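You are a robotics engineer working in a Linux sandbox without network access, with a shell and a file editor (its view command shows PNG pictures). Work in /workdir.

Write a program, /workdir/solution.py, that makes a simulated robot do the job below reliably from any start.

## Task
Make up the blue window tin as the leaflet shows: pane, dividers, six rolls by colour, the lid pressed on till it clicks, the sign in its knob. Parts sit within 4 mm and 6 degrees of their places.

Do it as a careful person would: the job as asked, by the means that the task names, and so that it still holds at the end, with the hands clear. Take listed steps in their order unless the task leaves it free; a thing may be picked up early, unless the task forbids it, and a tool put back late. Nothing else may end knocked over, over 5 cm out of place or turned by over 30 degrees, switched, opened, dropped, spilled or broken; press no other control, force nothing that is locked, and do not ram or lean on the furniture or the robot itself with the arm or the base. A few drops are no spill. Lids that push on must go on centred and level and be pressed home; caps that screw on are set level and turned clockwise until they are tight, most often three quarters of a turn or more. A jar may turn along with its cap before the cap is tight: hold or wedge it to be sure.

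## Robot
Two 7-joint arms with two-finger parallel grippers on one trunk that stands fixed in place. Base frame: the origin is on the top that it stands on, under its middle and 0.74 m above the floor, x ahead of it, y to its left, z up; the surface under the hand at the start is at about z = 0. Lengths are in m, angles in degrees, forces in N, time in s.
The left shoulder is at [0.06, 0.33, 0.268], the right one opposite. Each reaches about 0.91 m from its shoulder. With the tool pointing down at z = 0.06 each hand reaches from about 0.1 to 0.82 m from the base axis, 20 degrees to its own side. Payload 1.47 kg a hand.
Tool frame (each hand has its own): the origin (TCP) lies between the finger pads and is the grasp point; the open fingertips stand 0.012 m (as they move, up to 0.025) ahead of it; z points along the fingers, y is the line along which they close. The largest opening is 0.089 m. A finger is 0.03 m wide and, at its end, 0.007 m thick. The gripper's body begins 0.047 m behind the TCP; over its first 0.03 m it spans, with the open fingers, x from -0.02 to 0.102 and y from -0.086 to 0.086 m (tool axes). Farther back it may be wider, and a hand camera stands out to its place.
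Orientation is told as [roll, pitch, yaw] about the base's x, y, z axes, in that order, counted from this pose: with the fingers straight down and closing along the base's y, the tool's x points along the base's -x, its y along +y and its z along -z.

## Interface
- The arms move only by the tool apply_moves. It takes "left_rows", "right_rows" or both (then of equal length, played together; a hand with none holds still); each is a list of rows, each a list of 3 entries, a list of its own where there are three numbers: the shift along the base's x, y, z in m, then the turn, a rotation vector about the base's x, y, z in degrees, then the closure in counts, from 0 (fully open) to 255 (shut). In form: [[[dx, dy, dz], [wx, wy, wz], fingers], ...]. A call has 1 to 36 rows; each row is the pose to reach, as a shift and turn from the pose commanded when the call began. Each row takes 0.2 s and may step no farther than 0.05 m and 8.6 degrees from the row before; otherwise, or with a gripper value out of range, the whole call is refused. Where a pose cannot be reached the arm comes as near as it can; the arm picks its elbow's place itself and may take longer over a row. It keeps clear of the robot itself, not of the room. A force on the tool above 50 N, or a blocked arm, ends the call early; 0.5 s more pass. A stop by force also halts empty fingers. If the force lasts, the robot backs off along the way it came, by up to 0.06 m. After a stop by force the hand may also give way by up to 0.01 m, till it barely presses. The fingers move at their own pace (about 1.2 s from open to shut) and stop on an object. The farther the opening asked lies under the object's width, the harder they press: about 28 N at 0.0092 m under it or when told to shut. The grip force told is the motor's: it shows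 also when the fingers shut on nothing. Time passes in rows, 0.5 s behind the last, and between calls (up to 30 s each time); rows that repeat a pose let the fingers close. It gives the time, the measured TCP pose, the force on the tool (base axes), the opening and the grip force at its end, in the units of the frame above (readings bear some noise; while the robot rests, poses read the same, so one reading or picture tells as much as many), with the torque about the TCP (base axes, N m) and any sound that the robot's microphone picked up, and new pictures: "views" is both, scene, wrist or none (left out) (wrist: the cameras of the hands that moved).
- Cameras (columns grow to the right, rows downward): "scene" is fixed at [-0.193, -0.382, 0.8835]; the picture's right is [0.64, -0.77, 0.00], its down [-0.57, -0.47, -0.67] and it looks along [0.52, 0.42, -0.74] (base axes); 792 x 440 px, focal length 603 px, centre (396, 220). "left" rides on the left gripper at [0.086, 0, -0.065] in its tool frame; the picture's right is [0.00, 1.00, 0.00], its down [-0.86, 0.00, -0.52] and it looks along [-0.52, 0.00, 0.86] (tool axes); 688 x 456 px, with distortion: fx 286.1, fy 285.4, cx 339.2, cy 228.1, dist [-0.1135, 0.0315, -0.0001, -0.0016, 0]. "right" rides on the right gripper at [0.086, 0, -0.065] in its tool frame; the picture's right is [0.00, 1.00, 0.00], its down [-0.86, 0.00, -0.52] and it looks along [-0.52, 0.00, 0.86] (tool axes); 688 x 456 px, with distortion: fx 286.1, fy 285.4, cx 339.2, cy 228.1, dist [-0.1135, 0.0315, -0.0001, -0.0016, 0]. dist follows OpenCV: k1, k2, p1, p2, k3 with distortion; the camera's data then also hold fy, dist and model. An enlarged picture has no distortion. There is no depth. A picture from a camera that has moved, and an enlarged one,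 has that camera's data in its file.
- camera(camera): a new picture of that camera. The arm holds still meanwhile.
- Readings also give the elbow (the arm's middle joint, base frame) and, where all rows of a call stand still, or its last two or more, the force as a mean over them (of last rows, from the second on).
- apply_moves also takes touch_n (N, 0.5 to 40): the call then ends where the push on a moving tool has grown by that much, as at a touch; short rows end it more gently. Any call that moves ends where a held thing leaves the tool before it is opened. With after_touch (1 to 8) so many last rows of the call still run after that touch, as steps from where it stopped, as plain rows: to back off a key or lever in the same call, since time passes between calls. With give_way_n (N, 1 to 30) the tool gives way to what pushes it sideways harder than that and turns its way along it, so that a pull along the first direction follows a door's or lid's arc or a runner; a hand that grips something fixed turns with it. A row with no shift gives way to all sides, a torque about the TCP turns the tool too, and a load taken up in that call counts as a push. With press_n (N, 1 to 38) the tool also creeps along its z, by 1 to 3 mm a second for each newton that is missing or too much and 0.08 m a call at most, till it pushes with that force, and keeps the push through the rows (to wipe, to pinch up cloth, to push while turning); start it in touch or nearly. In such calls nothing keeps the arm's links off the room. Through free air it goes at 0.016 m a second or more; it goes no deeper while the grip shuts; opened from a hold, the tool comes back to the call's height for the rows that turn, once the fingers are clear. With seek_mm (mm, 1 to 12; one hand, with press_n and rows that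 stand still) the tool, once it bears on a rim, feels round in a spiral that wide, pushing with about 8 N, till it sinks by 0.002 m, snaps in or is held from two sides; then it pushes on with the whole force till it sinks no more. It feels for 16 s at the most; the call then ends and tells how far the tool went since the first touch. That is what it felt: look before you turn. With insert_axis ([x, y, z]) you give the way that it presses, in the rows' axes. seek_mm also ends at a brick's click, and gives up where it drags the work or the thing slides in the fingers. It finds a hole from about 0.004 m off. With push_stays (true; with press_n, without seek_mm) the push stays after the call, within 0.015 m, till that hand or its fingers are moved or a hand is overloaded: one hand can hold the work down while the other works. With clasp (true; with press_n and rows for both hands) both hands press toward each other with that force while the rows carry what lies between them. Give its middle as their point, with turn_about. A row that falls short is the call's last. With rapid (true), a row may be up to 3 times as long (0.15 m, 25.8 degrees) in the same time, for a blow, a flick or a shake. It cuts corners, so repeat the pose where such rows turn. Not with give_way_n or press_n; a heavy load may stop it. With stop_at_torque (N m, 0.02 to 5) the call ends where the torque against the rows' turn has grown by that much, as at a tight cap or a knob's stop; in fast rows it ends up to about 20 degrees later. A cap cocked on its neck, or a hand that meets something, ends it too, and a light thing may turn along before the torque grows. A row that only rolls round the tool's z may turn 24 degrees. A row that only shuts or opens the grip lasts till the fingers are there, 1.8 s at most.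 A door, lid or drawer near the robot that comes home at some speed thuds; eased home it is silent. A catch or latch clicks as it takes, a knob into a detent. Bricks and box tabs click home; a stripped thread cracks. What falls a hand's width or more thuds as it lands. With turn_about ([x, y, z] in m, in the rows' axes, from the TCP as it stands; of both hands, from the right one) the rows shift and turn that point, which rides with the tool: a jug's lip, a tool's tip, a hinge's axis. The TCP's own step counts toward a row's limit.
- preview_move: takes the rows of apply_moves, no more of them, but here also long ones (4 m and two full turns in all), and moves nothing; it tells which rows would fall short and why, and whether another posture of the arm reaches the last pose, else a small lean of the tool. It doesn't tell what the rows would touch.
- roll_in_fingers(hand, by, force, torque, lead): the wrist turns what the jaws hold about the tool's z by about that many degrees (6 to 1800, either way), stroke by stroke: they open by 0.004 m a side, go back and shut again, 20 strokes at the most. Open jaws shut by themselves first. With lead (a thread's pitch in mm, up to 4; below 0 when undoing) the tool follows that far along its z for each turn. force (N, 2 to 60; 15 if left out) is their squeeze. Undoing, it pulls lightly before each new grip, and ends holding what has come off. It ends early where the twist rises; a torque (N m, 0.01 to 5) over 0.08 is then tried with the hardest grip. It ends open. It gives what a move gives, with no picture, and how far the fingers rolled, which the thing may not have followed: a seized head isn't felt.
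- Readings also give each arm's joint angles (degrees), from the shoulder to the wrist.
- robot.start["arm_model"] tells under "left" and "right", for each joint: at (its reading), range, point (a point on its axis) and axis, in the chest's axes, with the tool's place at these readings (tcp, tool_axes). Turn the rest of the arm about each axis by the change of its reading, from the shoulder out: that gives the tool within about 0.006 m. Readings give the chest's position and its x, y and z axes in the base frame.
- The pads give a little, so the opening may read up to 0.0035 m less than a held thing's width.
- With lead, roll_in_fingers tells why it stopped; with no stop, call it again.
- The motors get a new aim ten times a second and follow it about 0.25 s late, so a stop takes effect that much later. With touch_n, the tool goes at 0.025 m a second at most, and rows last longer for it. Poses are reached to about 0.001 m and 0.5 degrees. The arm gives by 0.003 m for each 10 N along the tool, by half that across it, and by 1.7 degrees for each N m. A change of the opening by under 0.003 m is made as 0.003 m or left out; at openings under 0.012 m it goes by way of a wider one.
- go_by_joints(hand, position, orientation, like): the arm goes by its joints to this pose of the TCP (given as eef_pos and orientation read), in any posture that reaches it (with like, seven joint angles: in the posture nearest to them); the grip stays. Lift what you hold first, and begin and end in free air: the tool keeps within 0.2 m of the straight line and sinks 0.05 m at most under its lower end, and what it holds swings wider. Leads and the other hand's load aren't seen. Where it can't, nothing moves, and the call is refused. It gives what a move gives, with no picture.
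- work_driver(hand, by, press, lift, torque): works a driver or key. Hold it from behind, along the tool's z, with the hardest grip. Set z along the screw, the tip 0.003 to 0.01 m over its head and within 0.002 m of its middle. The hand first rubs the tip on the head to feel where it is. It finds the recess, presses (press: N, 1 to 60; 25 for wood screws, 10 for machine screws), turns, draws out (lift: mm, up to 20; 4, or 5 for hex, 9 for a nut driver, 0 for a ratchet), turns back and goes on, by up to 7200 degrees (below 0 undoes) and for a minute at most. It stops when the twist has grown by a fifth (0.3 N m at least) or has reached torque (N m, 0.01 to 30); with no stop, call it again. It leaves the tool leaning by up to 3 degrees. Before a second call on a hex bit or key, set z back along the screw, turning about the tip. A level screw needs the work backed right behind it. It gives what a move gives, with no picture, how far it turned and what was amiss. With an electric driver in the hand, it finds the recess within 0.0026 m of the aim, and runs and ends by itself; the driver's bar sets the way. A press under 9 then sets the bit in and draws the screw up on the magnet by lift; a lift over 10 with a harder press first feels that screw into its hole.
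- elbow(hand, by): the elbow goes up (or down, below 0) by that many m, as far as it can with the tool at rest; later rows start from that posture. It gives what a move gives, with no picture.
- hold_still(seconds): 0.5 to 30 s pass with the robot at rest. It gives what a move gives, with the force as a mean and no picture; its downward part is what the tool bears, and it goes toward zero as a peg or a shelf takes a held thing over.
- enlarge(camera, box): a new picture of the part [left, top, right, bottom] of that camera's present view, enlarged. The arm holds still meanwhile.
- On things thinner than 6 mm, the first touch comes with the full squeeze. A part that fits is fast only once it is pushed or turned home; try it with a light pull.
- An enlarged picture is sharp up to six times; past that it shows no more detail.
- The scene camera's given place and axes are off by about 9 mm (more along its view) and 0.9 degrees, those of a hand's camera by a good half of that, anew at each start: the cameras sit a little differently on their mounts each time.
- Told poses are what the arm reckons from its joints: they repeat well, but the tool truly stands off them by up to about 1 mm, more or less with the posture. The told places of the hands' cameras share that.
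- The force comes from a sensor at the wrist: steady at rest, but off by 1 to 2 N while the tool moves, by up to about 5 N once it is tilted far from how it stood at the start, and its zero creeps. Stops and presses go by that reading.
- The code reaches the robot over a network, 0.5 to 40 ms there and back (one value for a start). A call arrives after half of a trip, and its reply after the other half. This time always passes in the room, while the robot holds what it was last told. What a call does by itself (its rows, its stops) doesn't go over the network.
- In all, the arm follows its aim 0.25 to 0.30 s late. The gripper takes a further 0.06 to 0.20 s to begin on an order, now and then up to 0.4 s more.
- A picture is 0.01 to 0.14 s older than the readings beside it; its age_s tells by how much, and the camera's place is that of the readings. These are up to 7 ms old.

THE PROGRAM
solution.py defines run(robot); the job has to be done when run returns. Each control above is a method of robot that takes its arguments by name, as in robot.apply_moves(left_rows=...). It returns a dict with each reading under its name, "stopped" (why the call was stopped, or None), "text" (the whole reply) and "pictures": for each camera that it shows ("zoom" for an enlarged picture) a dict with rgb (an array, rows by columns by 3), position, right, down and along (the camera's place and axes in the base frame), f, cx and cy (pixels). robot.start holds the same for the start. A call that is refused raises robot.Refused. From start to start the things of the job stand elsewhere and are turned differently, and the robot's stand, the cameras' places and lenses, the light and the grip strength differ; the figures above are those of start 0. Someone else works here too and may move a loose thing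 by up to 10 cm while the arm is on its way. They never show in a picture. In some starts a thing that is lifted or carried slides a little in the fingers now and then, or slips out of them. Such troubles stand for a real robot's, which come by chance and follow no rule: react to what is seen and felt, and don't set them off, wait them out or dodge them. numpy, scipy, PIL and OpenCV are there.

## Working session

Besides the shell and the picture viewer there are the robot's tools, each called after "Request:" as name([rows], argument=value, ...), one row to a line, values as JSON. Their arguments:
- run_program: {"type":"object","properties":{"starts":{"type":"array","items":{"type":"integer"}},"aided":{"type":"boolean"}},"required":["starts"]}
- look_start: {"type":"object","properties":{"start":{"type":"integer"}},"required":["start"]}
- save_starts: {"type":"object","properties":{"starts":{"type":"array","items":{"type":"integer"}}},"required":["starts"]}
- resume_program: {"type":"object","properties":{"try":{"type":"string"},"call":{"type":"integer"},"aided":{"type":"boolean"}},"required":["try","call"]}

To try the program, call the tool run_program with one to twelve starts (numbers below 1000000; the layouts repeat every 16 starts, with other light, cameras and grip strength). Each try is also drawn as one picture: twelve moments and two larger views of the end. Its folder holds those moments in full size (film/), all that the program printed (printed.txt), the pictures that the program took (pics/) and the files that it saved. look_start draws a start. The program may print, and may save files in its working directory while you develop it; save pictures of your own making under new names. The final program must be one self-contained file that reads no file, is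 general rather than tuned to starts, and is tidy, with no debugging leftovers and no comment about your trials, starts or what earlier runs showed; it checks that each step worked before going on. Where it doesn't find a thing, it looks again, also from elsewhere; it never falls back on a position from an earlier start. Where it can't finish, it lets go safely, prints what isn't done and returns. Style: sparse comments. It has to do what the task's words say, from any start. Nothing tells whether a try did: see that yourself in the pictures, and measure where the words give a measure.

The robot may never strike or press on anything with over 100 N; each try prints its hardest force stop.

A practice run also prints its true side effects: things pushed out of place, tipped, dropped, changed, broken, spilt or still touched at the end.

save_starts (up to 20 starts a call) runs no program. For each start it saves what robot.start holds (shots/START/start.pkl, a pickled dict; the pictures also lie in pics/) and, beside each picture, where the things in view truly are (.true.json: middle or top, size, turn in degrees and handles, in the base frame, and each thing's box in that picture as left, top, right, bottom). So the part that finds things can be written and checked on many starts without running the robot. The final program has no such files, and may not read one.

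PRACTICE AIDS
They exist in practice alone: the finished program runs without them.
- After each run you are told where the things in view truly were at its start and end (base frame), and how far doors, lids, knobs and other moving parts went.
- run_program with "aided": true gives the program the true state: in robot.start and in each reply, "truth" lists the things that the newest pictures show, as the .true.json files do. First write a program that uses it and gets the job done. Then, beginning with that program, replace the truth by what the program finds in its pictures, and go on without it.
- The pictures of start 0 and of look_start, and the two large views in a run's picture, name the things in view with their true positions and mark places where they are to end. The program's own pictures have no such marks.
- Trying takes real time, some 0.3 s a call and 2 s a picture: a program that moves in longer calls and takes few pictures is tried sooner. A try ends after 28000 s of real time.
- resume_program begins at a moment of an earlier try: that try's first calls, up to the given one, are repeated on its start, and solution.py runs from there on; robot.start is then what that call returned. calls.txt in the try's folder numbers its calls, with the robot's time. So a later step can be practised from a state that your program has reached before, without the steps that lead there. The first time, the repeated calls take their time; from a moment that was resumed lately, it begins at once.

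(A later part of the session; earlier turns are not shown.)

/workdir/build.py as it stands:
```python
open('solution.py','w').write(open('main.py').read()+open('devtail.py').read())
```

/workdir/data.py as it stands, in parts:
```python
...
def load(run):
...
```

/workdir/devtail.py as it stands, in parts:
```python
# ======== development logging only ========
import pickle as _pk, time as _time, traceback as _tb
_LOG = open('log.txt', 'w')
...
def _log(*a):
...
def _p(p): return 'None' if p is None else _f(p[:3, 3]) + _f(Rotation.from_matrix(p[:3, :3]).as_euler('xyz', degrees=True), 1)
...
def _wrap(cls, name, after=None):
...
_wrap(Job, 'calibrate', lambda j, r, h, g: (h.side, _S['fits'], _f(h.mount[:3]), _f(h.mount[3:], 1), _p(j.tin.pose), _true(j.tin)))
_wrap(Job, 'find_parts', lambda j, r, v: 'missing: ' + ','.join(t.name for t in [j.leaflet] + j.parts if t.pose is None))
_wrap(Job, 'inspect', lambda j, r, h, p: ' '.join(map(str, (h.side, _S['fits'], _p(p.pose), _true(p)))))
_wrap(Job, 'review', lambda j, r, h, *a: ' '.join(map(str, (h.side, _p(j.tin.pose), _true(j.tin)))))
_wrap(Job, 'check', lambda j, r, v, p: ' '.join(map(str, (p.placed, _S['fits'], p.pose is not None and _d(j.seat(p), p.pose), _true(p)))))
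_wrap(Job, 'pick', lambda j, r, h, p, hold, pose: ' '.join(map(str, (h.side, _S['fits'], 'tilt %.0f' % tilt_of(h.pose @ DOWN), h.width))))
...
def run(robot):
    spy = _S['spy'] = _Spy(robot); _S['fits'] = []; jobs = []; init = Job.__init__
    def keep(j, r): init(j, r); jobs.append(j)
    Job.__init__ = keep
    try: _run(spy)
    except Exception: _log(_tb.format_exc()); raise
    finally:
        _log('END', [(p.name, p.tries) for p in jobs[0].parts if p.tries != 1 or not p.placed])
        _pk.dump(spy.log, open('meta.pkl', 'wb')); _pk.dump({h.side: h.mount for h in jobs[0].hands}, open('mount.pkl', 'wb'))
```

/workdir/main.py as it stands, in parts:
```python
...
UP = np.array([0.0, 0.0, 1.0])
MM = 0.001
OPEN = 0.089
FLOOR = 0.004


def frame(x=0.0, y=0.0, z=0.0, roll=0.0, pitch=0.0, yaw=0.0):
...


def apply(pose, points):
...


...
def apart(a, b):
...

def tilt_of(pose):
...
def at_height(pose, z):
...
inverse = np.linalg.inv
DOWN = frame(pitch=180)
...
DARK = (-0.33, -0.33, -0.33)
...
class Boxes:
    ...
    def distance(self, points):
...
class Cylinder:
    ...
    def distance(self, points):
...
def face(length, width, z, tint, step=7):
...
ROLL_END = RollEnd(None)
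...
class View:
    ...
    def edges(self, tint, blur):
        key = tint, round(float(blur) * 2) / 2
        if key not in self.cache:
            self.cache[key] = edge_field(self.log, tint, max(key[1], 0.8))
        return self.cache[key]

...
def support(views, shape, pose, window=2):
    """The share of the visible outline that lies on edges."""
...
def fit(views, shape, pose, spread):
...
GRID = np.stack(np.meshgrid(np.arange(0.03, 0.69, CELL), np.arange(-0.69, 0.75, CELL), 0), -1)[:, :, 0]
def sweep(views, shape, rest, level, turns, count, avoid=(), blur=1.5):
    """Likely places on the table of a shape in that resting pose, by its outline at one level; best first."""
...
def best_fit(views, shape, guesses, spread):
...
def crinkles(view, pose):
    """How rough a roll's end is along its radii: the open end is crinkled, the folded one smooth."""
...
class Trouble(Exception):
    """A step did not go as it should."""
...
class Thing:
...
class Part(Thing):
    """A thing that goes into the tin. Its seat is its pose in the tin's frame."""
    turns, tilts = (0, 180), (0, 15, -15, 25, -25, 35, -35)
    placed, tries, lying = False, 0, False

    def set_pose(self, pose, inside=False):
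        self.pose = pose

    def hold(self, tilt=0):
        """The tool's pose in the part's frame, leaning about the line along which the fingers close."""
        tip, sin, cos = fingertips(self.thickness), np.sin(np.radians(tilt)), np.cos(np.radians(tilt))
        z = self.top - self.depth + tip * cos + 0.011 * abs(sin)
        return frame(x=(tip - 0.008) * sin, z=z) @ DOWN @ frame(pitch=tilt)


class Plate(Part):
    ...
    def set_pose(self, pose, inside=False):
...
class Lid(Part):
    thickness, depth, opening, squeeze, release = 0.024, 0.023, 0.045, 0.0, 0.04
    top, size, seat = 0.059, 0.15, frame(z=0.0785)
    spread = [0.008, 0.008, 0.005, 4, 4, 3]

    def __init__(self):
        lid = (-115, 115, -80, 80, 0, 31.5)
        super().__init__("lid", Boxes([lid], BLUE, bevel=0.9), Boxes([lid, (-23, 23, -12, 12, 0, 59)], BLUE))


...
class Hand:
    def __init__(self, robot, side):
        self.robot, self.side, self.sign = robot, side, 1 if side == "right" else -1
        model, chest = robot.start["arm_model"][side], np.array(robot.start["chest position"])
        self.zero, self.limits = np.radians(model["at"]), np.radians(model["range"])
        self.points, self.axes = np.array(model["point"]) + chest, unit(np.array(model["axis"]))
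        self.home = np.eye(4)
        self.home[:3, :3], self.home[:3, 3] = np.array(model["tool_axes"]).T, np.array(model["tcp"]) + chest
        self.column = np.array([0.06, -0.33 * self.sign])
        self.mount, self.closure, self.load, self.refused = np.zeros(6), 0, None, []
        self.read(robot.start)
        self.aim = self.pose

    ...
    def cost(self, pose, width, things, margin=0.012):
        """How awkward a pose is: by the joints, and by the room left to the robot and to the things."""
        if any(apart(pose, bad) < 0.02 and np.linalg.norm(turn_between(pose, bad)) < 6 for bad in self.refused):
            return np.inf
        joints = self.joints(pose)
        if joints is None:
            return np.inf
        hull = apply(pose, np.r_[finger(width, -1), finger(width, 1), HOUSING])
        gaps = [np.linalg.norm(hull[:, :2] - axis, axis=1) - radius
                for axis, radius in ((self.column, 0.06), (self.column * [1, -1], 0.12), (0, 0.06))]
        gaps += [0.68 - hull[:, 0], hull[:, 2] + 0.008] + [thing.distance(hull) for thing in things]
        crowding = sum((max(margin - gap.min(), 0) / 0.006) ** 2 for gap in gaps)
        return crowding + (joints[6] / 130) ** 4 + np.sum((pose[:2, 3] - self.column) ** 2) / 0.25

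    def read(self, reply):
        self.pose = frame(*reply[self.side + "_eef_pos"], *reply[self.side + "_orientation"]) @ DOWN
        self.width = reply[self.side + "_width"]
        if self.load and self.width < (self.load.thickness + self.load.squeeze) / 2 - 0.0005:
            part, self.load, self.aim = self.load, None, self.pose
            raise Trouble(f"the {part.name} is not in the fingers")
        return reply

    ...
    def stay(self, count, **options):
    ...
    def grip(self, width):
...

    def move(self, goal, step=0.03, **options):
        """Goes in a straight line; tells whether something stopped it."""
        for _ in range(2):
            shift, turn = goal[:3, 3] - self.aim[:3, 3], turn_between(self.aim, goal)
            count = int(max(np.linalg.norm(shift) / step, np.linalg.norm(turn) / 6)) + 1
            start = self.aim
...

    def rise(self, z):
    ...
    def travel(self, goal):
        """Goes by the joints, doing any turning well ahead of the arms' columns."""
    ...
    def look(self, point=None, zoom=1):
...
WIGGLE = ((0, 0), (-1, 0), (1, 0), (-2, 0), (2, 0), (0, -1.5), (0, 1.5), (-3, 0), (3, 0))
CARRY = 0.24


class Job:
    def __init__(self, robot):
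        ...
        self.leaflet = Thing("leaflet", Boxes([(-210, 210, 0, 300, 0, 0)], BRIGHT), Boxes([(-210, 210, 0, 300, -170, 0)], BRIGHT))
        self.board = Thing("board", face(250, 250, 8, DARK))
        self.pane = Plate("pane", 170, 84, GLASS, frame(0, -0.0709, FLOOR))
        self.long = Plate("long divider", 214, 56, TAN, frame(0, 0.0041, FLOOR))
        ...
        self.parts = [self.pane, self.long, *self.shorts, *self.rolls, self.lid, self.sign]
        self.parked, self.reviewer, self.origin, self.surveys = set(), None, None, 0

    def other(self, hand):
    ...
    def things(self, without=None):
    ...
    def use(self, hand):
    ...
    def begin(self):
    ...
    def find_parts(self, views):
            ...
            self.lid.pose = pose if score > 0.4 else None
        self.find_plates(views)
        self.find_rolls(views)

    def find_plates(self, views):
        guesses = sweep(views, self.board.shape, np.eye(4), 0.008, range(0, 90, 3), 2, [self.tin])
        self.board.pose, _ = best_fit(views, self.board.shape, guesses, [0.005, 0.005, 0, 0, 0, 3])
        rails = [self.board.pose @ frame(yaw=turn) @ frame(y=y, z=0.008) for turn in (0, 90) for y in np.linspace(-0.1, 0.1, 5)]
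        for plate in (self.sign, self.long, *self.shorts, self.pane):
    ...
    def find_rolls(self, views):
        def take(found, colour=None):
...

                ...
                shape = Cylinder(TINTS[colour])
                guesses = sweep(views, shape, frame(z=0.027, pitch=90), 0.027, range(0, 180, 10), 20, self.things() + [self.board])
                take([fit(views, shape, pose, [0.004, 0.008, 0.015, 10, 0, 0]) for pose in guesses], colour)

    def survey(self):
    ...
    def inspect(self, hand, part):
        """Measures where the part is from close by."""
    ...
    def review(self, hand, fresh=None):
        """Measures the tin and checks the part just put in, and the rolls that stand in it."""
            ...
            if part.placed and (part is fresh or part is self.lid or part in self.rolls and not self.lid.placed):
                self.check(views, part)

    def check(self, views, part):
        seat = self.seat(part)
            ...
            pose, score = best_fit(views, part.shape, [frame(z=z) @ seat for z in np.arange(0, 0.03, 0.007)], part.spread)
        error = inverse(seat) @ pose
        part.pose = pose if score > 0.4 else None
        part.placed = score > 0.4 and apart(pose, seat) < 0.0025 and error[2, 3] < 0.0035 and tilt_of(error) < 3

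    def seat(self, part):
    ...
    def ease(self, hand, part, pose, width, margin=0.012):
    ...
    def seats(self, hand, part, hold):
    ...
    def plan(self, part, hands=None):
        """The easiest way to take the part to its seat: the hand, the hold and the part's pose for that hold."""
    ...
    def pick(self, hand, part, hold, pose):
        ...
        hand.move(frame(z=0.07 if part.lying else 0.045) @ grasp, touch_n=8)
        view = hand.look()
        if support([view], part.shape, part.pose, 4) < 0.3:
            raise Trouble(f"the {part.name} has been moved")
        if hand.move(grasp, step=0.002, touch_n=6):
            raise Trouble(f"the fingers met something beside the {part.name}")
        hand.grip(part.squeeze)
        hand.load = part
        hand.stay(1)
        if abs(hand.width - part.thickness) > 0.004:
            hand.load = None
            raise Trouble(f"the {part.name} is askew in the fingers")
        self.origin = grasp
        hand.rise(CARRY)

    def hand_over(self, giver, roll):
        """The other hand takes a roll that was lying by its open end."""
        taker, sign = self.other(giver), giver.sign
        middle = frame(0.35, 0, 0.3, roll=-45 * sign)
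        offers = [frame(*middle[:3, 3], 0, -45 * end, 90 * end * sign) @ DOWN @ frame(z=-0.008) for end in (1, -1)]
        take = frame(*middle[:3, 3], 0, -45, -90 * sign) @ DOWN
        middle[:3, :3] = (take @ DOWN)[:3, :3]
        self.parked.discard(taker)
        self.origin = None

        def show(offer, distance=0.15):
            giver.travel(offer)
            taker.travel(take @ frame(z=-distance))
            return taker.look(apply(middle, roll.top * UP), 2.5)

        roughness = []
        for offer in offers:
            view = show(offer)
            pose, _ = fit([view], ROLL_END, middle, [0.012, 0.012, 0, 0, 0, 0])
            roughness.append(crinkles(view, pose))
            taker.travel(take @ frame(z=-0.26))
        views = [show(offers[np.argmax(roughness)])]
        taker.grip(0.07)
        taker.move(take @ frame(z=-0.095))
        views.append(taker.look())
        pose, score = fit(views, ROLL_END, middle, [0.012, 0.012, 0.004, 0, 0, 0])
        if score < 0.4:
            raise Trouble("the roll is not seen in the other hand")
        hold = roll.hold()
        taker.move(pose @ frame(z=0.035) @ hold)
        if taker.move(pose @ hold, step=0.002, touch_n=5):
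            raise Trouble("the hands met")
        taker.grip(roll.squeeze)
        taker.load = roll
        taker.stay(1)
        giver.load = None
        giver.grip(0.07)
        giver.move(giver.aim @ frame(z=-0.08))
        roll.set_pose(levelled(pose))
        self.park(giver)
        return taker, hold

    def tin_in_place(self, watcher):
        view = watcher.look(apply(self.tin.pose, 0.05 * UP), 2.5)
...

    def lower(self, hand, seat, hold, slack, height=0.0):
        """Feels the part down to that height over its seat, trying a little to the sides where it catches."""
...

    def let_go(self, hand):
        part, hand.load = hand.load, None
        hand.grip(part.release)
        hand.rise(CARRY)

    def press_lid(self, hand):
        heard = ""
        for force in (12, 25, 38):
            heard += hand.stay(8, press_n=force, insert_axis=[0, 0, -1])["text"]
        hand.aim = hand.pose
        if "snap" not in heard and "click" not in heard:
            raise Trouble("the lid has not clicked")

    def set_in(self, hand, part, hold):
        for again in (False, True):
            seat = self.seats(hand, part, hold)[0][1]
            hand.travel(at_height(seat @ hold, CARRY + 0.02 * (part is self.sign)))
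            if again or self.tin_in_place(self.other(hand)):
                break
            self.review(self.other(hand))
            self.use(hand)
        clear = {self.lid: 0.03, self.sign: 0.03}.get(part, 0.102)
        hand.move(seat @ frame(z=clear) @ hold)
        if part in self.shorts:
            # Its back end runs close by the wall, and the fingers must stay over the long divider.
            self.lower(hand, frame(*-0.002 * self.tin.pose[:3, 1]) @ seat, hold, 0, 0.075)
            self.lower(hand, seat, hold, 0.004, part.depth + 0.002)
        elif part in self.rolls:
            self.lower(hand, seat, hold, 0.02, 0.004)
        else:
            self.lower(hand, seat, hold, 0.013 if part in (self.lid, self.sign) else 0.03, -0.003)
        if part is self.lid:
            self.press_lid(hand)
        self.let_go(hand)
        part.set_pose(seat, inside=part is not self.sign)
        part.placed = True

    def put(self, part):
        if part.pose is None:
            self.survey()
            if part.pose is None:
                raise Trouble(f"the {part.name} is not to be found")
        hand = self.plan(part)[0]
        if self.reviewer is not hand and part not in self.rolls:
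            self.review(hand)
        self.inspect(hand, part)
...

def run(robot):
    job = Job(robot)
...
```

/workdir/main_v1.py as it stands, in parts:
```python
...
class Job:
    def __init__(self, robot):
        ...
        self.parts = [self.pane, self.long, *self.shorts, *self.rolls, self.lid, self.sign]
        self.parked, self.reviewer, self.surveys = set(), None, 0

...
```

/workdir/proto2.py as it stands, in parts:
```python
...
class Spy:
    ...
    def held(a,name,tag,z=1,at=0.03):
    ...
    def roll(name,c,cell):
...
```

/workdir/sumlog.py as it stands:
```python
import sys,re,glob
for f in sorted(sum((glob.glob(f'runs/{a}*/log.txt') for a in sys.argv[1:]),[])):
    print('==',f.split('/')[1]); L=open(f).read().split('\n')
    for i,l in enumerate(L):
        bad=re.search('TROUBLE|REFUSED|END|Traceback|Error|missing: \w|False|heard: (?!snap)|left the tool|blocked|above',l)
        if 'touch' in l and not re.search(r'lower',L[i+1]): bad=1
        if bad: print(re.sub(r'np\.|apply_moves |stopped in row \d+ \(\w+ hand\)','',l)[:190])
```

View /workdir/v/a.png

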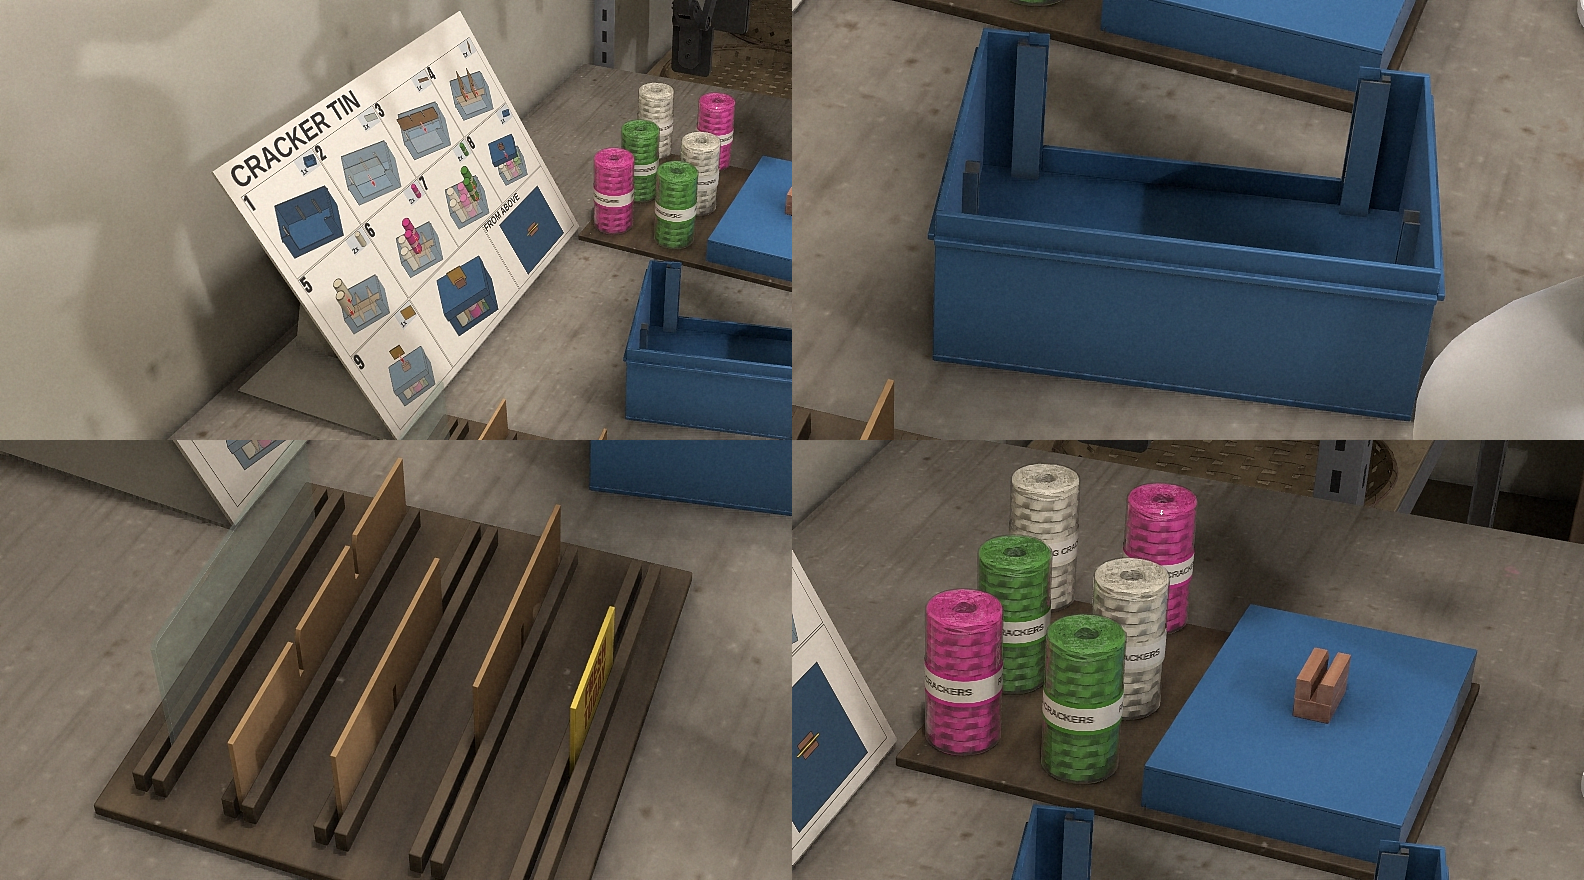

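```bash
cd /workdir && python3 - <<'E'
s=open('main.py').read()
def rep(a,b,n=1):
    global s
    assert s.count(a)==n,(s.count(a),a)
    s=s.replace(a,b)
rep('''        if key not in self.cache:
            self.cache[key] =''','''        if key not in self.cache:
            self.cache = {old: field for old, field in self.cache.items() if old[0] == tint}
            self.cache[key] =''')
rep("(self.column * [1, -1], 0.12)","(self.column * [1, -1], 0.145)")
rep("    placed, tries, lying = False, 0, False\n","    placed, tries, lying, doubted = False, 0, False, None\n")
rep('''        self.mount, self.closure, self.load, self.refused = np.zeros(6), 0, None, []
''','''        self.mount, self.closure, self.refused = np.zeros(6), 0, []
        self.load, self.origin, self.clicked = None, None, False
''')
rep('''        self.width = reply[self.side + "_width"]
''','''        self.width = reply[self.side + "_width"]
        self.clicked |= any(sound in reply.get("text", "") for sound in ("snap", "click"))
''')
rep("self.parked, self.reviewer, self.origin, self.surveys = set(), None, None, 0","self.parked, self.reviewer, self.surveys = set(), None, 0")
rep('''        self.board = Thing("board", face(250, 250, 8, DARK))
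''','''        self.rack = Thing("slotted board", face(250, 250, 8, DARK))
        self.tray = Thing("roll board", face(330, 250, 8, DARK))
''')
rep('''        self.find_plates(views)
        self.find_rolls(views)

    def find_plates(self, views):
        guesses = sweep(views, self.board.shape, np.eye(4), 0.008, range(0, 90, 3), 2, [self.tin])
        self.board.pose, _ = best_fit(views, self.board.shape, guesses, [0.005, 0.005, 0, 0, 0, 3])
        rails = [self.board.pose @''','''        for board, avoid in ((self.rack, [self.tin]), (self.tray, [self.tin, self.rack])):
            guesses = sweep(views, board.shape, np.eye(4), 0.008, range(0, 180, 3), 2, avoid)
            board.pose, _ = best_fit(views, board.shape, guesses, [0.005, 0.005, 0, 0, 0, 3])
        self.find_plates(views)
        self.find_rolls(views)

    def find_plates(self, views):
        rails = [self.rack.pose @''')
rep("self.things() + [self.board])","self.things() + [self.rack])")
rep('''                self.check(views, part)

    def check(self, views, part):''','''                self.check(views, part, 0.0025 if part is fresh and part.tries < 3 else 0.0032)

    def check(self, views, part, tolerance):''')
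rep('''        error = inverse(seat) @ pose
        part.pose = pose if score > 0.4 else None
        part.placed = score > 0.4 and apart(pose, seat) < 0.0025 and error[2, 3] < 0.0035 and tilt_of(error) < 3
''','''        error, seen = inverse(seat) @ pose, score > 0.4
        if part is self.lid and self.lid.clicked:
            part.pose = pose if seen else seat
        else:
            part.pose = pose if seen else None
            part.placed = (seen and part is not self.lid and apart(pose, seat) < tolerance
                           and error[2, 3] < 0.0035 and tilt_of(error) < 3)
''')
rep("    top, size, seat = 0.059, 0.15, frame(z=0.0785)\n","    top, size, seat, clicked = 0.059, 0.15, frame(z=0.0785), False\n")
rep('''        view = hand.look()
        if support([view], part.shape, part.pose, 4) < 0.3:
            raise Trouble(f"the {part.name} has been moved")
''','''        _, score = fit([hand.look()], part.shape, part.pose, [0.002, 0.002, 0.002, 0, 0, 0])
        if score < 0.4 and (part.doubted is None or apart(part.doubted, part.pose) > 0.003):
            part.doubted = part.pose
            raise Trouble(f"the {part.name} seems to have been moved")
''')
rep("        self.origin = grasp\n","        hand.origin = grasp\n")
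a=s.index("    def hand_over("); b=s.index("    def tin_in_place(")
s=s[:a]+'''    def hand_over(self, giver, roll):
        """The other hand takes a roll that was lying by its open end."""
        taker, sign, hold = self.other(giver), giver.sign, roll.hold()
        offers = [frame(*MEETING, 0, -45 * end, 90 * end * sign) @ DOWN @ frame(z=-0.008) for end in (1, -1)]
        middle = frame(*MEETING, 0, -45, -90 * sign)
        self.parked.discard(taker)

        def facing(distance):
            return middle @ frame(z=distance) @ DOWN

        def show(offer):
            giver.travel(offer)
            taker.travel(facing(0.15))
            return taker.look(apply(middle, roll.top * UP), 2.5)

        try:
            roughness = []
            for offer in offers:
                view = show(offer)
                pose, _ = fit([view], ROLL_END, middle, [0.012, 0.012, 0, 0, 0, 0])
                roughness.append(crinkles(view, pose))
                taker.travel(facing(0.26))
            views = [show(offers[np.argmax(roughness)])]
            taker.grip(0.07)
            taker.move(facing(0.095))
            pose, score = fit(views + [taker.look()], ROLL_END, middle, [0.012, 0.012, 0.004, 0, 0, 0])
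            if score < 0.4:
                raise Trouble("the roll is not seen in the other hand")
            taker.move(pose @ frame(z=0.035) @ hold)
            if taker.move(pose @ hold, step=0.002, touch_n=5):
                raise Trouble("the hands have met")
            taker.take(roll, None)
        except Trouble:
            taker.grip(0.07)
            taker.move(taker.aim @ frame(z=-0.08))
            raise
        giver.load = None
        giver.grip(0.07)
        giver.move(giver.aim @ frame(z=-0.08))
        roll.set_pose(None)
        self.use(taker)
        return taker, hold

'''+s[b:]
rep('''        hand.grip(part.squeeze)
        hand.load = part
        hand.stay(1)
        if abs(hand.width - part.thickness) > 0.004:
            hand.load = None
            raise Trouble(f"the {part.name} is askew in the fingers")
        hand.origin = grasp
''','''        hand.take(part, grasp)
''')
rep('''    def move(self, goal, step=0.03, **options):''','''    def take(self, part, origin):
        self.grip(part.squeeze)
        self.stay(1)
        if not -min(part.thickness / 2, 0.004) < self.width - part.thickness < 0.004:
            raise Trouble(f"the {part.name} is not rightly in the fingers")
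        self.load, self.origin, self.clicked = part, origin, False

    def let_go(self):
        part, self.load = self.load, None
        self.grip(part.release)
        self.rise(CARRY)

    def move(self, goal, step=0.03, **options):''')
rep('''    def let_go(self, hand):
        part, hand.load = hand.load, None
        hand.grip(part.release)
        hand.rise(CARRY)

''','')
rep('raise Trouble(f"the {part.name} is not in the fingers")','raise Trouble(f"the {part.name} has slipped out")')
rep("CARRY = 0.24\n","MEETING = (0.35, 0, 0.3)\n")
rep("FLOOR = 0.004\n","FLOOR = 0.004\nCARRY = 0.24\n")
a=s.index("    def press_lid("); b=s.index("def run(robot)")
s=s[:a]+'''    def press_lid(self, hand):
        for force, rows in ((12, 8), (25, 8), (38, 8), (38, 24)):
            if force < 30 or not hand.clicked:
                hand.stay(rows, press_n=force, insert_axis=[0, 0, -1])
        hand.aim = hand.pose
        if not hand.clicked:
            hand.move(frame(z=-0.016) @ hand.aim, step=MM, touch_n=40)
        if not hand.clicked:
            raise Trouble("the lid has not clicked")
        self.lid.clicked = True

    def hover(self, hand, part, hold):
        """Brings the part over its seat, either way round; tells the seat."""
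        height = 0.03 if part in (self.lid, self.sign) else 0.102
        checked = False
        for _ in range(3):
            seat = self.seats(hand, part, hold)[0][1]
            with suppress(Unreachable):
                hand.rise(CARRY)
                hand.travel(at_height(seat @ hold, CARRY + 0.02 * (part is self.sign)))
                if checked or self.tin_in_place(self.other(hand)):
                    hand.move(seat @ frame(z=height) @ hold)
                    return seat
                checked = True
                self.review(self.other(hand))
                self.use(hand)
        raise Trouble(f"there is no way to the {part.name}'s seat")

    def set_in(self, hand, part, hold):
        seat = self.hover(hand, part, hold)
        if part in self.shorts:
            # Its back end runs close by the wall, and the fingers must stay over the long divider.
            self.lower(hand, frame(*-0.002 * self.tin.pose[:3, 1]) @ seat, hold, 0, 0.075)
            self.lower(hand, seat, hold, 0.004, part.depth + 0.002)
        elif part in self.rolls:
            self.lower(hand, seat, hold, 0.02, 0.004)
        else:
            self.lower(hand, seat, hold, 0.013 if part in (self.lid, self.sign) else 0.03, -0.003)
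        if part is self.lid:
            self.press_lid(hand)
        hand.let_go()

    def confirm(self, hand, part):
        part.set_pose(self.seat(part), inside=part is not self.sign)
        part.placed = True
        self.review(hand, part)

    def next_part(self):
        return next((part for part in self.parts if not part.placed), None)

    def put(self, part):
        if part.pose is None:
            self.survey()
        if part.pose is None:
            return self.confirm(self.hands[part.tries % 2], part)
        hand = self.plan(part)[0]
        placer = self.other(hand) if part.lying else hand
        if self.reviewer is not placer:
            self.review(placer)
            if part is not self.next_part() or part.pose is None:
                return
        self.inspect(hand, part)
        hand, hold, pose = self.plan(part, [hand])
        self.pick(hand, part, hold, pose)
        if part.lying:
            hand, hold = self.hand_over(hand, part)
        self.set_in(hand, part, hold)
        self.confirm(hand, part)

    def free_spot(self, hand, part):
        """A pose for the part on the bare table."""
        spots = GRID[70:-70:12, 90:180:12].reshape(-1, 3)
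        room = np.min([thing.distance(spots) for thing in self.things(part) + [self.rack, self.tray]], 0)
        poses = [frame(*spot + part.top * UP, yaw=turn) for spot in spots[room >= min(room.max(), 0.045)] for turn in range(0, 360, 90)]
        return min(poses, key=lambda pose: self.ease(hand, part, pose @ part.hold(), part.opening))

    def set_down(self, hand):
        """Puts what the hand holds back where it came from."""
        part = hand.load
        self.use(hand)
        if hand.origin is None:
            part.set_pose(self.free_spot(hand, part))
            hand.origin = part.pose @ part.hold()
        hand.rise(CARRY)
        with suppress(Trouble):
            hand.travel(at_height(hand.origin, CARRY))
            hand.move(frame(z=0.04) @ hand.origin, touch_n=5)
            self.lower(hand, hand.origin @ DOWN, DOWN, 0.01)
        if hand.load:
            hand.move(at_height(hand.aim, hand.origin[2, 3]), step=0.002, touch_n=3)
            hand.let_go()

    def recover(self):
        """Lifts the hands clear and sets down whatever is held."""
        self.reviewer = None
        for hand in sorted(self.hands, key=lambda hand: hand.load is not None):
            with suppress(Trouble):
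                if hand.load:
                    self.set_down(hand)
                if hand.pose[2, 3] < CARRY - 0.01:
                    hand.grip(min(hand.width + 0.01, OPEN))
                    hand.rise(CARRY)

    def work(self):
        self.begin()
        while (part := self.next_part()) and part.tries < 8:
            part.tries += 1
            try:
                self.put(part)
            except Trouble as trouble:
                print(f"Trying again: {trouble}.")
                self.recover()


'''+s[b:]
open('main.py','w').write(s)
d=open('devtail.py').read()
d=d.replace("_wrap(Job, 'check', lambda j, r, v, p:","_wrap(Job, 'check', lambda j, r, v, p, t:")
d=d.replace("_wrap(Job, 'find_parts', lambda j, r, v: 'missing: '","_wrap(Job, 'find_parts', lambda j, r, v: 'mem %d rack %s tray %s ' % (_res.getrusage(0).ru_maxrss // 1024, _p(j.rack.pose), _p(j.tray.pose)) + 'missing: '")
d=d.replace("import pickle as _pk,","import resource as _res, pickle as _pk,")
d=d.replace("_log('END', [","_log('END', 'mem', _res.getrusage(0).ru_maxrss // 1024, [")
open('devtail.py','w').write(d)
E
python3 build.py; python3 -c "import solution"; python3 - <<'E'
import json
for t in json.load(open('/workdir/shots/0/pics/000_scene.true.json')):
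    print(t) if 'board' in str(t) else 0
E
sed -i "s/re.search('TROUBLE/re.search(r'TROUBLE/" sumlog.py
```

```text
(no output)
```

```bash
cd /workdir && python3 - <<'E'
import pickle
m=pickle.load(open('runs/015_start209/meta.pkl','rb'))
seen=set()
for e in m:
    for t in e['truth'] or []:
        if t['name'] not in seen: seen.add(t['name']); print({k:v for k,v in t.items() if k not in('box','boxes')})
E
```

```text
{'name': 'blue window tin', 'centre': [0.264, 0.015, 0.045], 'size': [0.229, 0.156, 0.09], 'yaw': 14.0, 'tilt': 0, 'foot_top_z': [0.0, 0.09]}
{'name': 'window pane', 'centre': [0.479, 0.307, 0.05], 'size': [0.17, 0.003, 0.084], 'yaw': -84.0, 'tilt': 0, 'foot_top_z': [0.008, 0.092]}
{'name': 'long divider', 'centre': [0.429, 0.302, 0.036], 'size': [0.214, 0.003, 0.056], 'yaw': -84.0, 'tilt': 0, 'foot_top_z': [0.008, 0.064]}
{'name': 'short divider', 'centre': [0.333, 0.261, 0.036], 'size': [0.136, 0.003, 0.056], 'yaw': -84.0, 'tilt': 0, 'foot_top_z': [0.008, 0.064]}
{'name': 'yellow sign', 'centre': [0.28, 0.286, 0.036], 'size': [0.07, 0.003, 0.055], 'yaw': -84.0, 'tilt': 0, 'foot_top_z': [0.008, 0.063]}
{'name': 'white cracker roll', 'centre': [0.422, -0.288, 0.057], 'size': [0.05, 0.05, 0.098], 'yaw': -80.0, 'tilt': 0, 'foot_top_z': [0.008, 0.106]}
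{'name': 'pink cracker roll', 'centre': [0.441, -0.407, 0.057], 'size': [0.05, 0.05, 0.098], 'yaw': 144.0, 'tilt': 0, 'foot_top_z': [0.008, 0.106]}
{'name': 'green cracker roll', 'centre': [0.422, -0.203, 0.057], 'size': [0.05, 0.05, 0.098], 'yaw': -120.0, 'tilt': 0, 'foot_top_z': [0.008, 0.106]}
{'name': 'blue tin lid', 'centre': [0.29, -0.288, 0.038], 'size': [0.23, 0.16, 0.059], 'yaw': -90.0, 'tilt': 0, 'foot_top_z': [0.008, 0.067]}
{'name': 'roll board', 'centre': [0.37, -0.288, 0.004], 'size': [0.25, 0.33, 0.008], 'yaw': -90.0, 'tilt': 0, 'foot_top_z': [0.0, 0.008]}
{'name': 'slotted board', 'centre': [0.38, 0.296, 0.011], 'size': [0.25, 0.25, 0.022], 'yaw': -84.0, 'tilt': 0, 'foot_top_z': [0.0, 0.022]}
{'name': 'pink food colour bottle', 'centre': [0.469, -0.846, 0.406], 'size': [0.038, 0.038, 0.098], 'yaw': -89.0, 'tilt': 0, 'foot_top_z': [0.357, 0.455]}
{'name': 'cracker tin leaflet', 'centre': [0.637, 0.026, 0.133], 'size': [0.42, 0.193, 0.265], 'yaw': -89.0, 'tilt': 0, 'foot_top_z': [0.0, 0.265]}
```

Request:
run_program(starts=[214,215,216,217,219,221], aided=true)

```text
start 214: the program ran to its end; ended at 1651 s after 967 calls; force stops 0; side effects: none; picture: runs/017_start214/film.png
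truly, at the start (base frame, m): blue window tin middle [0.221, 0.012, 0.045], turned -73.0 degrees; window pane middle [0.402, 0.314, 0.05], turned -81.0 degrees; long divider middle [0.353, 0.306, 0.036], turned -81.0 degrees; short divider middle [0.259, 0.26, 0.036], turned -81.0 degrees; short divider middle [0.299, 0.327, 0.036], turned -81.0 degrees; yellow sign middle [0.205, 0.282, 0.036], turned -81.0 degrees; white cracker roll middle [0.384, -0.284, 0.057], turned -73.0 degrees; white cracker roll middle [0.475, -0.358, 0.057], turned -33.0 degrees; pink cracker roll middle [0.394, -0.368, 0.057], turned -33.0 degrees; pink cracker roll middle [0.455, -0.19, 0.057], turned -113.0 degrees; green cracker roll middle [0.374, -0.199, 0.057], turned -113.0 degrees; green cracker roll middle [0.465, -0.274, 0.057], turned -73.0 degrees; blue tin lid middle [0.248, -0.308, 0.038], turned 94.0 degrees; roll board middle [0.332, -0.29, 0.004], turned -83.0 degrees; cracker tin leaflet middle [0.579, 0.051, 0.133], turned -85.0 degrees; slotted board middle [0.304, 0.298, 0.011], turned -81.0 degrees
truly, at the end (base frame, m): blue window tin middle [0.222, 0.012, 0.045], turned -73.0 degrees; window pane middle [0.152, -0.009, 0.046], turned -73.0 degrees; short divider middle [0.234, -0.022, 0.032], turned 17.0 degrees; short divider middle [0.213, 0.048, 0.032], turned 17.0 degrees; yellow sign middle [0.206, 0.27, 0.036], turned -81.0 degrees; blue tin lid middle [0.22, 0.012, 0.108], turned 107.0 degrees; slotted board middle [0.302, 0.298, 0.011], turned -81.0 degrees; roll board middle [0.332, -0.29, 0.004], turned -83.0 degrees
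Trying again: the lid has slipped out.
Trying again: the sign has slipped out.
Trying again: the fingers met something beside the sign.
Trying again: the fingers met something beside the sign.
Trying again: the fingers met something beside the sign.
Trying again: the fingers met something beside the sign.
Trying again: the fingers met something beside the sign.
Trying again: the fingers met something beside the sign.
Trying again: the fingers met something beside the sign.
Not done: sign

start 215: the program ran to its end; ended at 1584 s after 876 calls; force stops 0; side effects: none; picture: runs/017_start215/film.png
truly, at the start (base frame, m): blue window tin middle [0.28, 0.164, 0.045], turned 166.0 degrees; window pane middle [0.462, 0.511, 0.05], turned -79.0 degrees; long divider middle [0.413, 0.502, 0.036], turned -79.0 degrees; short divider middle [0.321, 0.453, 0.036], turned -79.0 degrees; short divider middle [0.358, 0.522, 0.036], turned -79.0 degrees; yellow sign middle [0.266, 0.474, 0.036], turned -79.0 degrees; white cracker roll middle [0.386, -0.108, 0.057], turned -82.0 degrees; white cracker roll middle [0.464, -0.196, 0.057], turned -42.0 degrees; pink cracker roll middle [0.39, -0.315, 0.025], turned -174.0 degrees; pink cracker roll middle [0.471, -0.027, 0.057], turned -122.0 degrees; green cracker roll middle [0.39, -0.023, 0.057], turned -122.0 degrees; green cracker roll middle [0.468, -0.111, 0.057], turned -82.0 degrees; blue tin lid middle [0.213, -0.113, 0.038], turned -113.0 degrees; roll board middle [0.334, -0.106, 0.004], turned -92.0 degrees; cracker tin leaflet middle [0.617, 0.192, 0.133], turned -92.0 degrees
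truly, at the end (base frame, m): blue window tin middle [0.281, 0.167, 0.045], turned 167.0 degrees; window pane middle [0.298, 0.238, 0.046], turned 167.0 degrees; short divider middle [0.316, 0.156, 0.032], turned 77.0 degrees; short divider middle [0.246, 0.173, 0.032], turned 77.0 degrees; yellow sign middle [0.296, 0.469, 0.024], turned -69.0 degrees; white cracker roll middle [0.359, 0.183, 0.053], turned 15.0 degrees; pink cracker roll middle [0.29, 0.2, 0.053], turned -115.0 degrees; green cracker roll middle [0.218, 0.215, 0.053], turned -91.0 degrees; blue tin lid middle [0.282, 0.169, 0.108], turned 167.0 degrees; slotted board middle [0.363, 0.492, 0.011], turned -79.0 degrees; roll board middle [0.334, -0.106, 0.004], turned -92.0 degrees
Trying again: the sign has slipped out.
Trying again: the sign is not where it was.
Not done: sign

start 216: the program ran to its end; ended at 1332 s after 708 calls; force stops 0; side effects: none; picture: runs/017_start216/film.png
truly, at the start (base frame, m): blue window tin middle [0.24, -0.13, 0.045], turned 12.0 degrees; window pane middle [0.485, 0.169, 0.05], turned -89.0 degrees; long divider middle [0.435, 0.168, 0.036], turned -89.0 degrees; short divider middle [0.336, 0.137, 0.036], turned -89.0 degrees; short divider middle [0.385, 0.198, 0.036], turned -89.0 degrees; yellow sign middle [0.285, 0.167, 0.036], turned -89.0 degrees; white cracker roll middle [0.432, -0.372, 0.057], turned -79.0 degrees; white cracker roll middle [0.607, -0.449, 0.025], turned -91.0 degrees; pink cracker roll middle [0.433, -0.457, 0.057], turned -39.0 degrees; pink cracker roll middle [0.512, -0.285, 0.057], turned -119.0 degrees; green cracker roll middle [0.43, -0.287, 0.057], turned -119.0 degrees; green cracker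 roll middle [0.514, -0.37, 0.057], turned -79.0 degrees; blue tin lid middle [0.3, -0.374, 0.038], turned -89.0 degrees; cracker tin leaflet middle [0.648, -0.041, 0.133], turned -88.0 degrees; slotted board middle [0.385, 0.168, 0.011], turned -89.0 degrees; roll board middle [0.38, -0.373, 0.004], turned -89.0 degrees
truly, at the end (base frame, m): blue window tin middle [0.239, -0.131, 0.045], turned 12.0 degrees; window pane middle [0.253, -0.202, 0.046], turned 12.0 degrees; short divider middle [0.275, -0.123, 0.032], turned -78.0 degrees; yellow sign middle [0.239, -0.133, 0.151], turned 12.0 degrees; white cracker roll middle [0.174, -0.179, 0.053], turned 88.0 degrees; pink cracker roll middle [0.246, -0.163, 0.053], turned -19.0 degrees; green cracker roll middle [0.317, -0.149, 0.053], turned 23.0 degrees; blue tin lid middle [0.24, -0.133, 0.108], turned 11.0 degrees; slotted board middle [0.385, 0.168, 0.011], turned -89.0 degrees; roll board middle [0.38, -0.373, 0.004], turned -89.0 degrees
Trying again: there is no way to the white roll's seat.
The tin is made up.

start 217: the program ran to its end; ended at 1378 s after 755 calls; force stops 0; side effects: none; picture: runs/017_start217/film.png
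truly, at the start (base frame, m): blue window tin middle [0.217, -0.15, 0.045], turned 115.0 degrees; window pane middle [0.45, 0.173, 0.05], turned -88.0 degrees; long divider middle [0.4, 0.171, 0.036], turned -88.0 degrees; short divider middle [0.301, 0.138, 0.036], turned -88.0 degrees; short divider middle [0.349, 0.2, 0.036], turned -88.0 degrees; yellow sign middle [0.25, 0.166, 0.036], turned -88.0 degrees; white cracker roll middle [0.404, -0.441, 0.057], turned -76.0 degrees; white cracker roll middle [0.492, -0.52, 0.057], turned -36.0 degrees; pink cracker roll middle [0.41, -0.525, 0.057], turned -36.0 degrees; pink cracker roll middle [0.484, -0.249, 0.049], turned -30.0 degrees; green cracker roll middle [0.399, -0.356, 0.057], turned -116.0 degrees; green cracker roll middle [0.486, -0.435, 0.057], turned -76.0 degrees; blue tin lid middle [0.237, -0.485, 0.037], turned -90.0 degrees; cracker tin leaflet middle [0.624, -0.091, 0.133], turned -88.0 degrees; roll board middle [0.353, -0.444, 0.004], turned -86.0 degrees; slotted board middle [0.35, 0.17, 0.011], turned -88.0 degrees
truly, at the end (base frame, m): blue window tin middle [0.217, -0.15, 0.045], turned 114.0 degrees; window pane middle [0.283, -0.12, 0.046], turned -66.0 degrees; long divider middle [0.215, -0.151, 0.032], turned -66.0 degrees; short divider middle [0.2, -0.118, 0.032], turned -156.0 degrees; short divider middle [0.23, -0.184, 0.032], turned 24.0 degrees; yellow sign middle [0.249, 0.167, 0.036], turned -89.0 degrees; white cracker roll middle [0.211, -0.231, 0.053], turned -10.0 degrees; white cracker roll middle [0.276, -0.202, 0.053], turned 12.0 degrees; pink cracker roll middle [0.183, -0.165, 0.053], turned 12.0 degrees; pink cracker roll middle [0.349, -0.178, 0.025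], turned -168.0 degrees; green cracker roll middle [0.399, -0.356, 0.057], turned -116.0 degrees; green cracker roll middle [0.486, -0.435, 0.057], turned -76.0 degrees; blue tin lid middle [0.237, -0.485, 0.037], turned -90.0 degrees; slotted board middle [0.349, 0.17, 0.011], turned -89.0 degrees; roll board middle [0.353, -0.444, 0.004], turned -86.0 degrees
Trying again: the pink roll has slipped out.
Trying again: the pink roll is not where it was.
Trying again: the fingers met something beside the pink roll.
Trying again: the fingers met something beside the pink roll.
Trying again: the fingers met something beside the pink roll.
Trying again: the fingers met something beside the pink roll.
Trying again: the fingers met something beside the pink roll.
Trying again: the fingers met something beside the pink roll.
Trying again: the fingers met something beside the pink roll.
Trying again: the fingers met something beside the pink roll.
Not done: pink roll, green roll, green roll, lid, sign

start 219: the program ran to its end; ended at 1318 s after 740 calls; force stops 0; side effects: none; picture: runs/017_start219/film.png
truly, at the start (base frame, m): blue window tin middle [0.225, 0.077, 0.045], turned 165.0 degrees; window pane middle [0.387, 0.421, 0.05], turned -79.0 degrees; long divider middle [0.337, 0.411, 0.036], turned -79.0 degrees; short divider middle [0.245, 0.362, 0.036], turned -79.0 degrees; short divider middle [0.283, 0.431, 0.036], turned -79.0 degrees; yellow sign middle [0.19, 0.382, 0.036], turned -79.0 degrees; white cracker roll middle [0.394, -0.194, 0.057], turned -75.0 degrees; white cracker roll middle [0.513, -0.371, 0.025], turned 8.0 degrees; pink cracker roll middle [0.402, -0.279, 0.057], turned -35.0 degrees; pink cracker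 roll middle [0.468, -0.102, 0.057], turned -115.0 degrees; green cracker roll middle [0.387, -0.109, 0.057], turned -115.0 degrees; green cracker roll middle [0.476, -0.186, 0.057], turned -75.0 degrees; blue tin lid middle [0.263, -0.206, 0.038], turned -85.0 degrees; cracker tin leaflet middle [0.583, 0.135, 0.133], turned -85.0 degrees; roll board middle [0.343, -0.199, 0.004], turned -85.0 degrees; slotted board middle [0.288, 0.401, 0.011], turned -79.0 degrees
truly, at the end (base frame, m): blue window tin middle [0.225, 0.076, 0.045], turned 165.0 degrees; window pane middle [0.244, 0.146, 0.046], turned 165.0 degrees; long divider middle [0.225, 0.074, 0.032], turned 165.0 degrees; short divider middle [0.19, 0.083, 0.032], turned -105.0 degrees; short divider middle [0.259, 0.065, 0.032], turned 75.0 degrees; yellow sign middle [0.225, 0.078, 0.151], turned 165.0 degrees; white cracker roll middle [0.286, 0.022, 0.053], turned -39.0 degrees; white cracker roll middle [0.303, 0.089, 0.053], turned 64.0 degrees; pink cracker roll middle [0.234, 0.108, 0.053], turned -59.0 degrees; green cracker roll middle [0.164, 0.126, 0.053], turned -20.0 degrees; blue tin lid middle [0.226, 0.078, 0.108], turned 165.0 degrees; slotted board middle [0.287, 0.401, 0.011], turned -79.0 degrees; roll board middle [0.343, -0.199, 0.004], turned -85.0 degrees
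The tin is made up.

start 221: the program ran to its end; ended at 1165 s after 601 calls; force stops 0; side effects: none; picture: runs/017_start221/film.png
truly, at the start (base frame, m): blue window tin middle [0.336, 0.185, 0.045], turned 28.0 degrees; window pane middle [0.518, 0.472, 0.05], turned -87.0 degrees; long divider middle [0.468, 0.469, 0.036], turned -87.0 degrees; short divider middle [0.37, 0.434, 0.036], turned -87.0 degrees; short divider middle [0.417, 0.497, 0.036], turned -87.0 degrees; yellow sign middle [0.319, 0.462, 0.036], turned -87.0 degrees; white cracker roll middle [0.394, -0.13, 0.057], turned -88.0 degrees; white cracker roll middle [0.46, -0.339, 0.025], turned -12.0 degrees; pink cracker roll middle [0.383, -0.214, 0.057], turned -48.0 degrees; pink cracker roll middle [0.487, -0.057, 0.057], turned -128.0 degrees; green cracker roll middle [0.406, -0.046, 0.057], turned -128.0 degrees; green cracker roll middle [0.491, -0.148, 0.057], turned -72.0 degrees; blue tin lid middle [0.244, -0.149, 0.037], turned -95.0 degrees; roll board middle [0.343, -0.123, 0.004], turned -98.0 degrees; cracker tin leaflet middle [0.65, 0.144, 0.133], turned -96.0 degrees; slotted board middle [0.418, 0.467, 0.011], turned -87.0 degrees
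truly, at the end (base frame, m): blue window tin middle [0.337, 0.187, 0.045], turned 28.0 degrees; window pane middle [0.371, 0.123, 0.046], turned -152.0 degrees; short divider middle [0.304, 0.171, 0.032], turned 118.0 degrees; short divider middle [0.368, 0.205, 0.032], turned 118.0 degrees; yellow sign middle [0.338, 0.185, 0.151], turned -152.0 degrees; white cracker roll middle [0.289, 0.124, 0.053], turned 39.0 degrees; pink cracker roll middle [0.352, 0.158, 0.053], turned 51.0 degrees; green cracker roll middle [0.416, 0.191, 0.053], turned 26.0 degrees; blue tin lid middle [0.337, 0.185, 0.108], turned -152.0 degrees; roll board middle [0.343, -0.123, 0.004], turned -98.0 degrees; slotted board middle [0.417, 0.467, 0.011], turned -87.0 degrees
The tin is made up.
```

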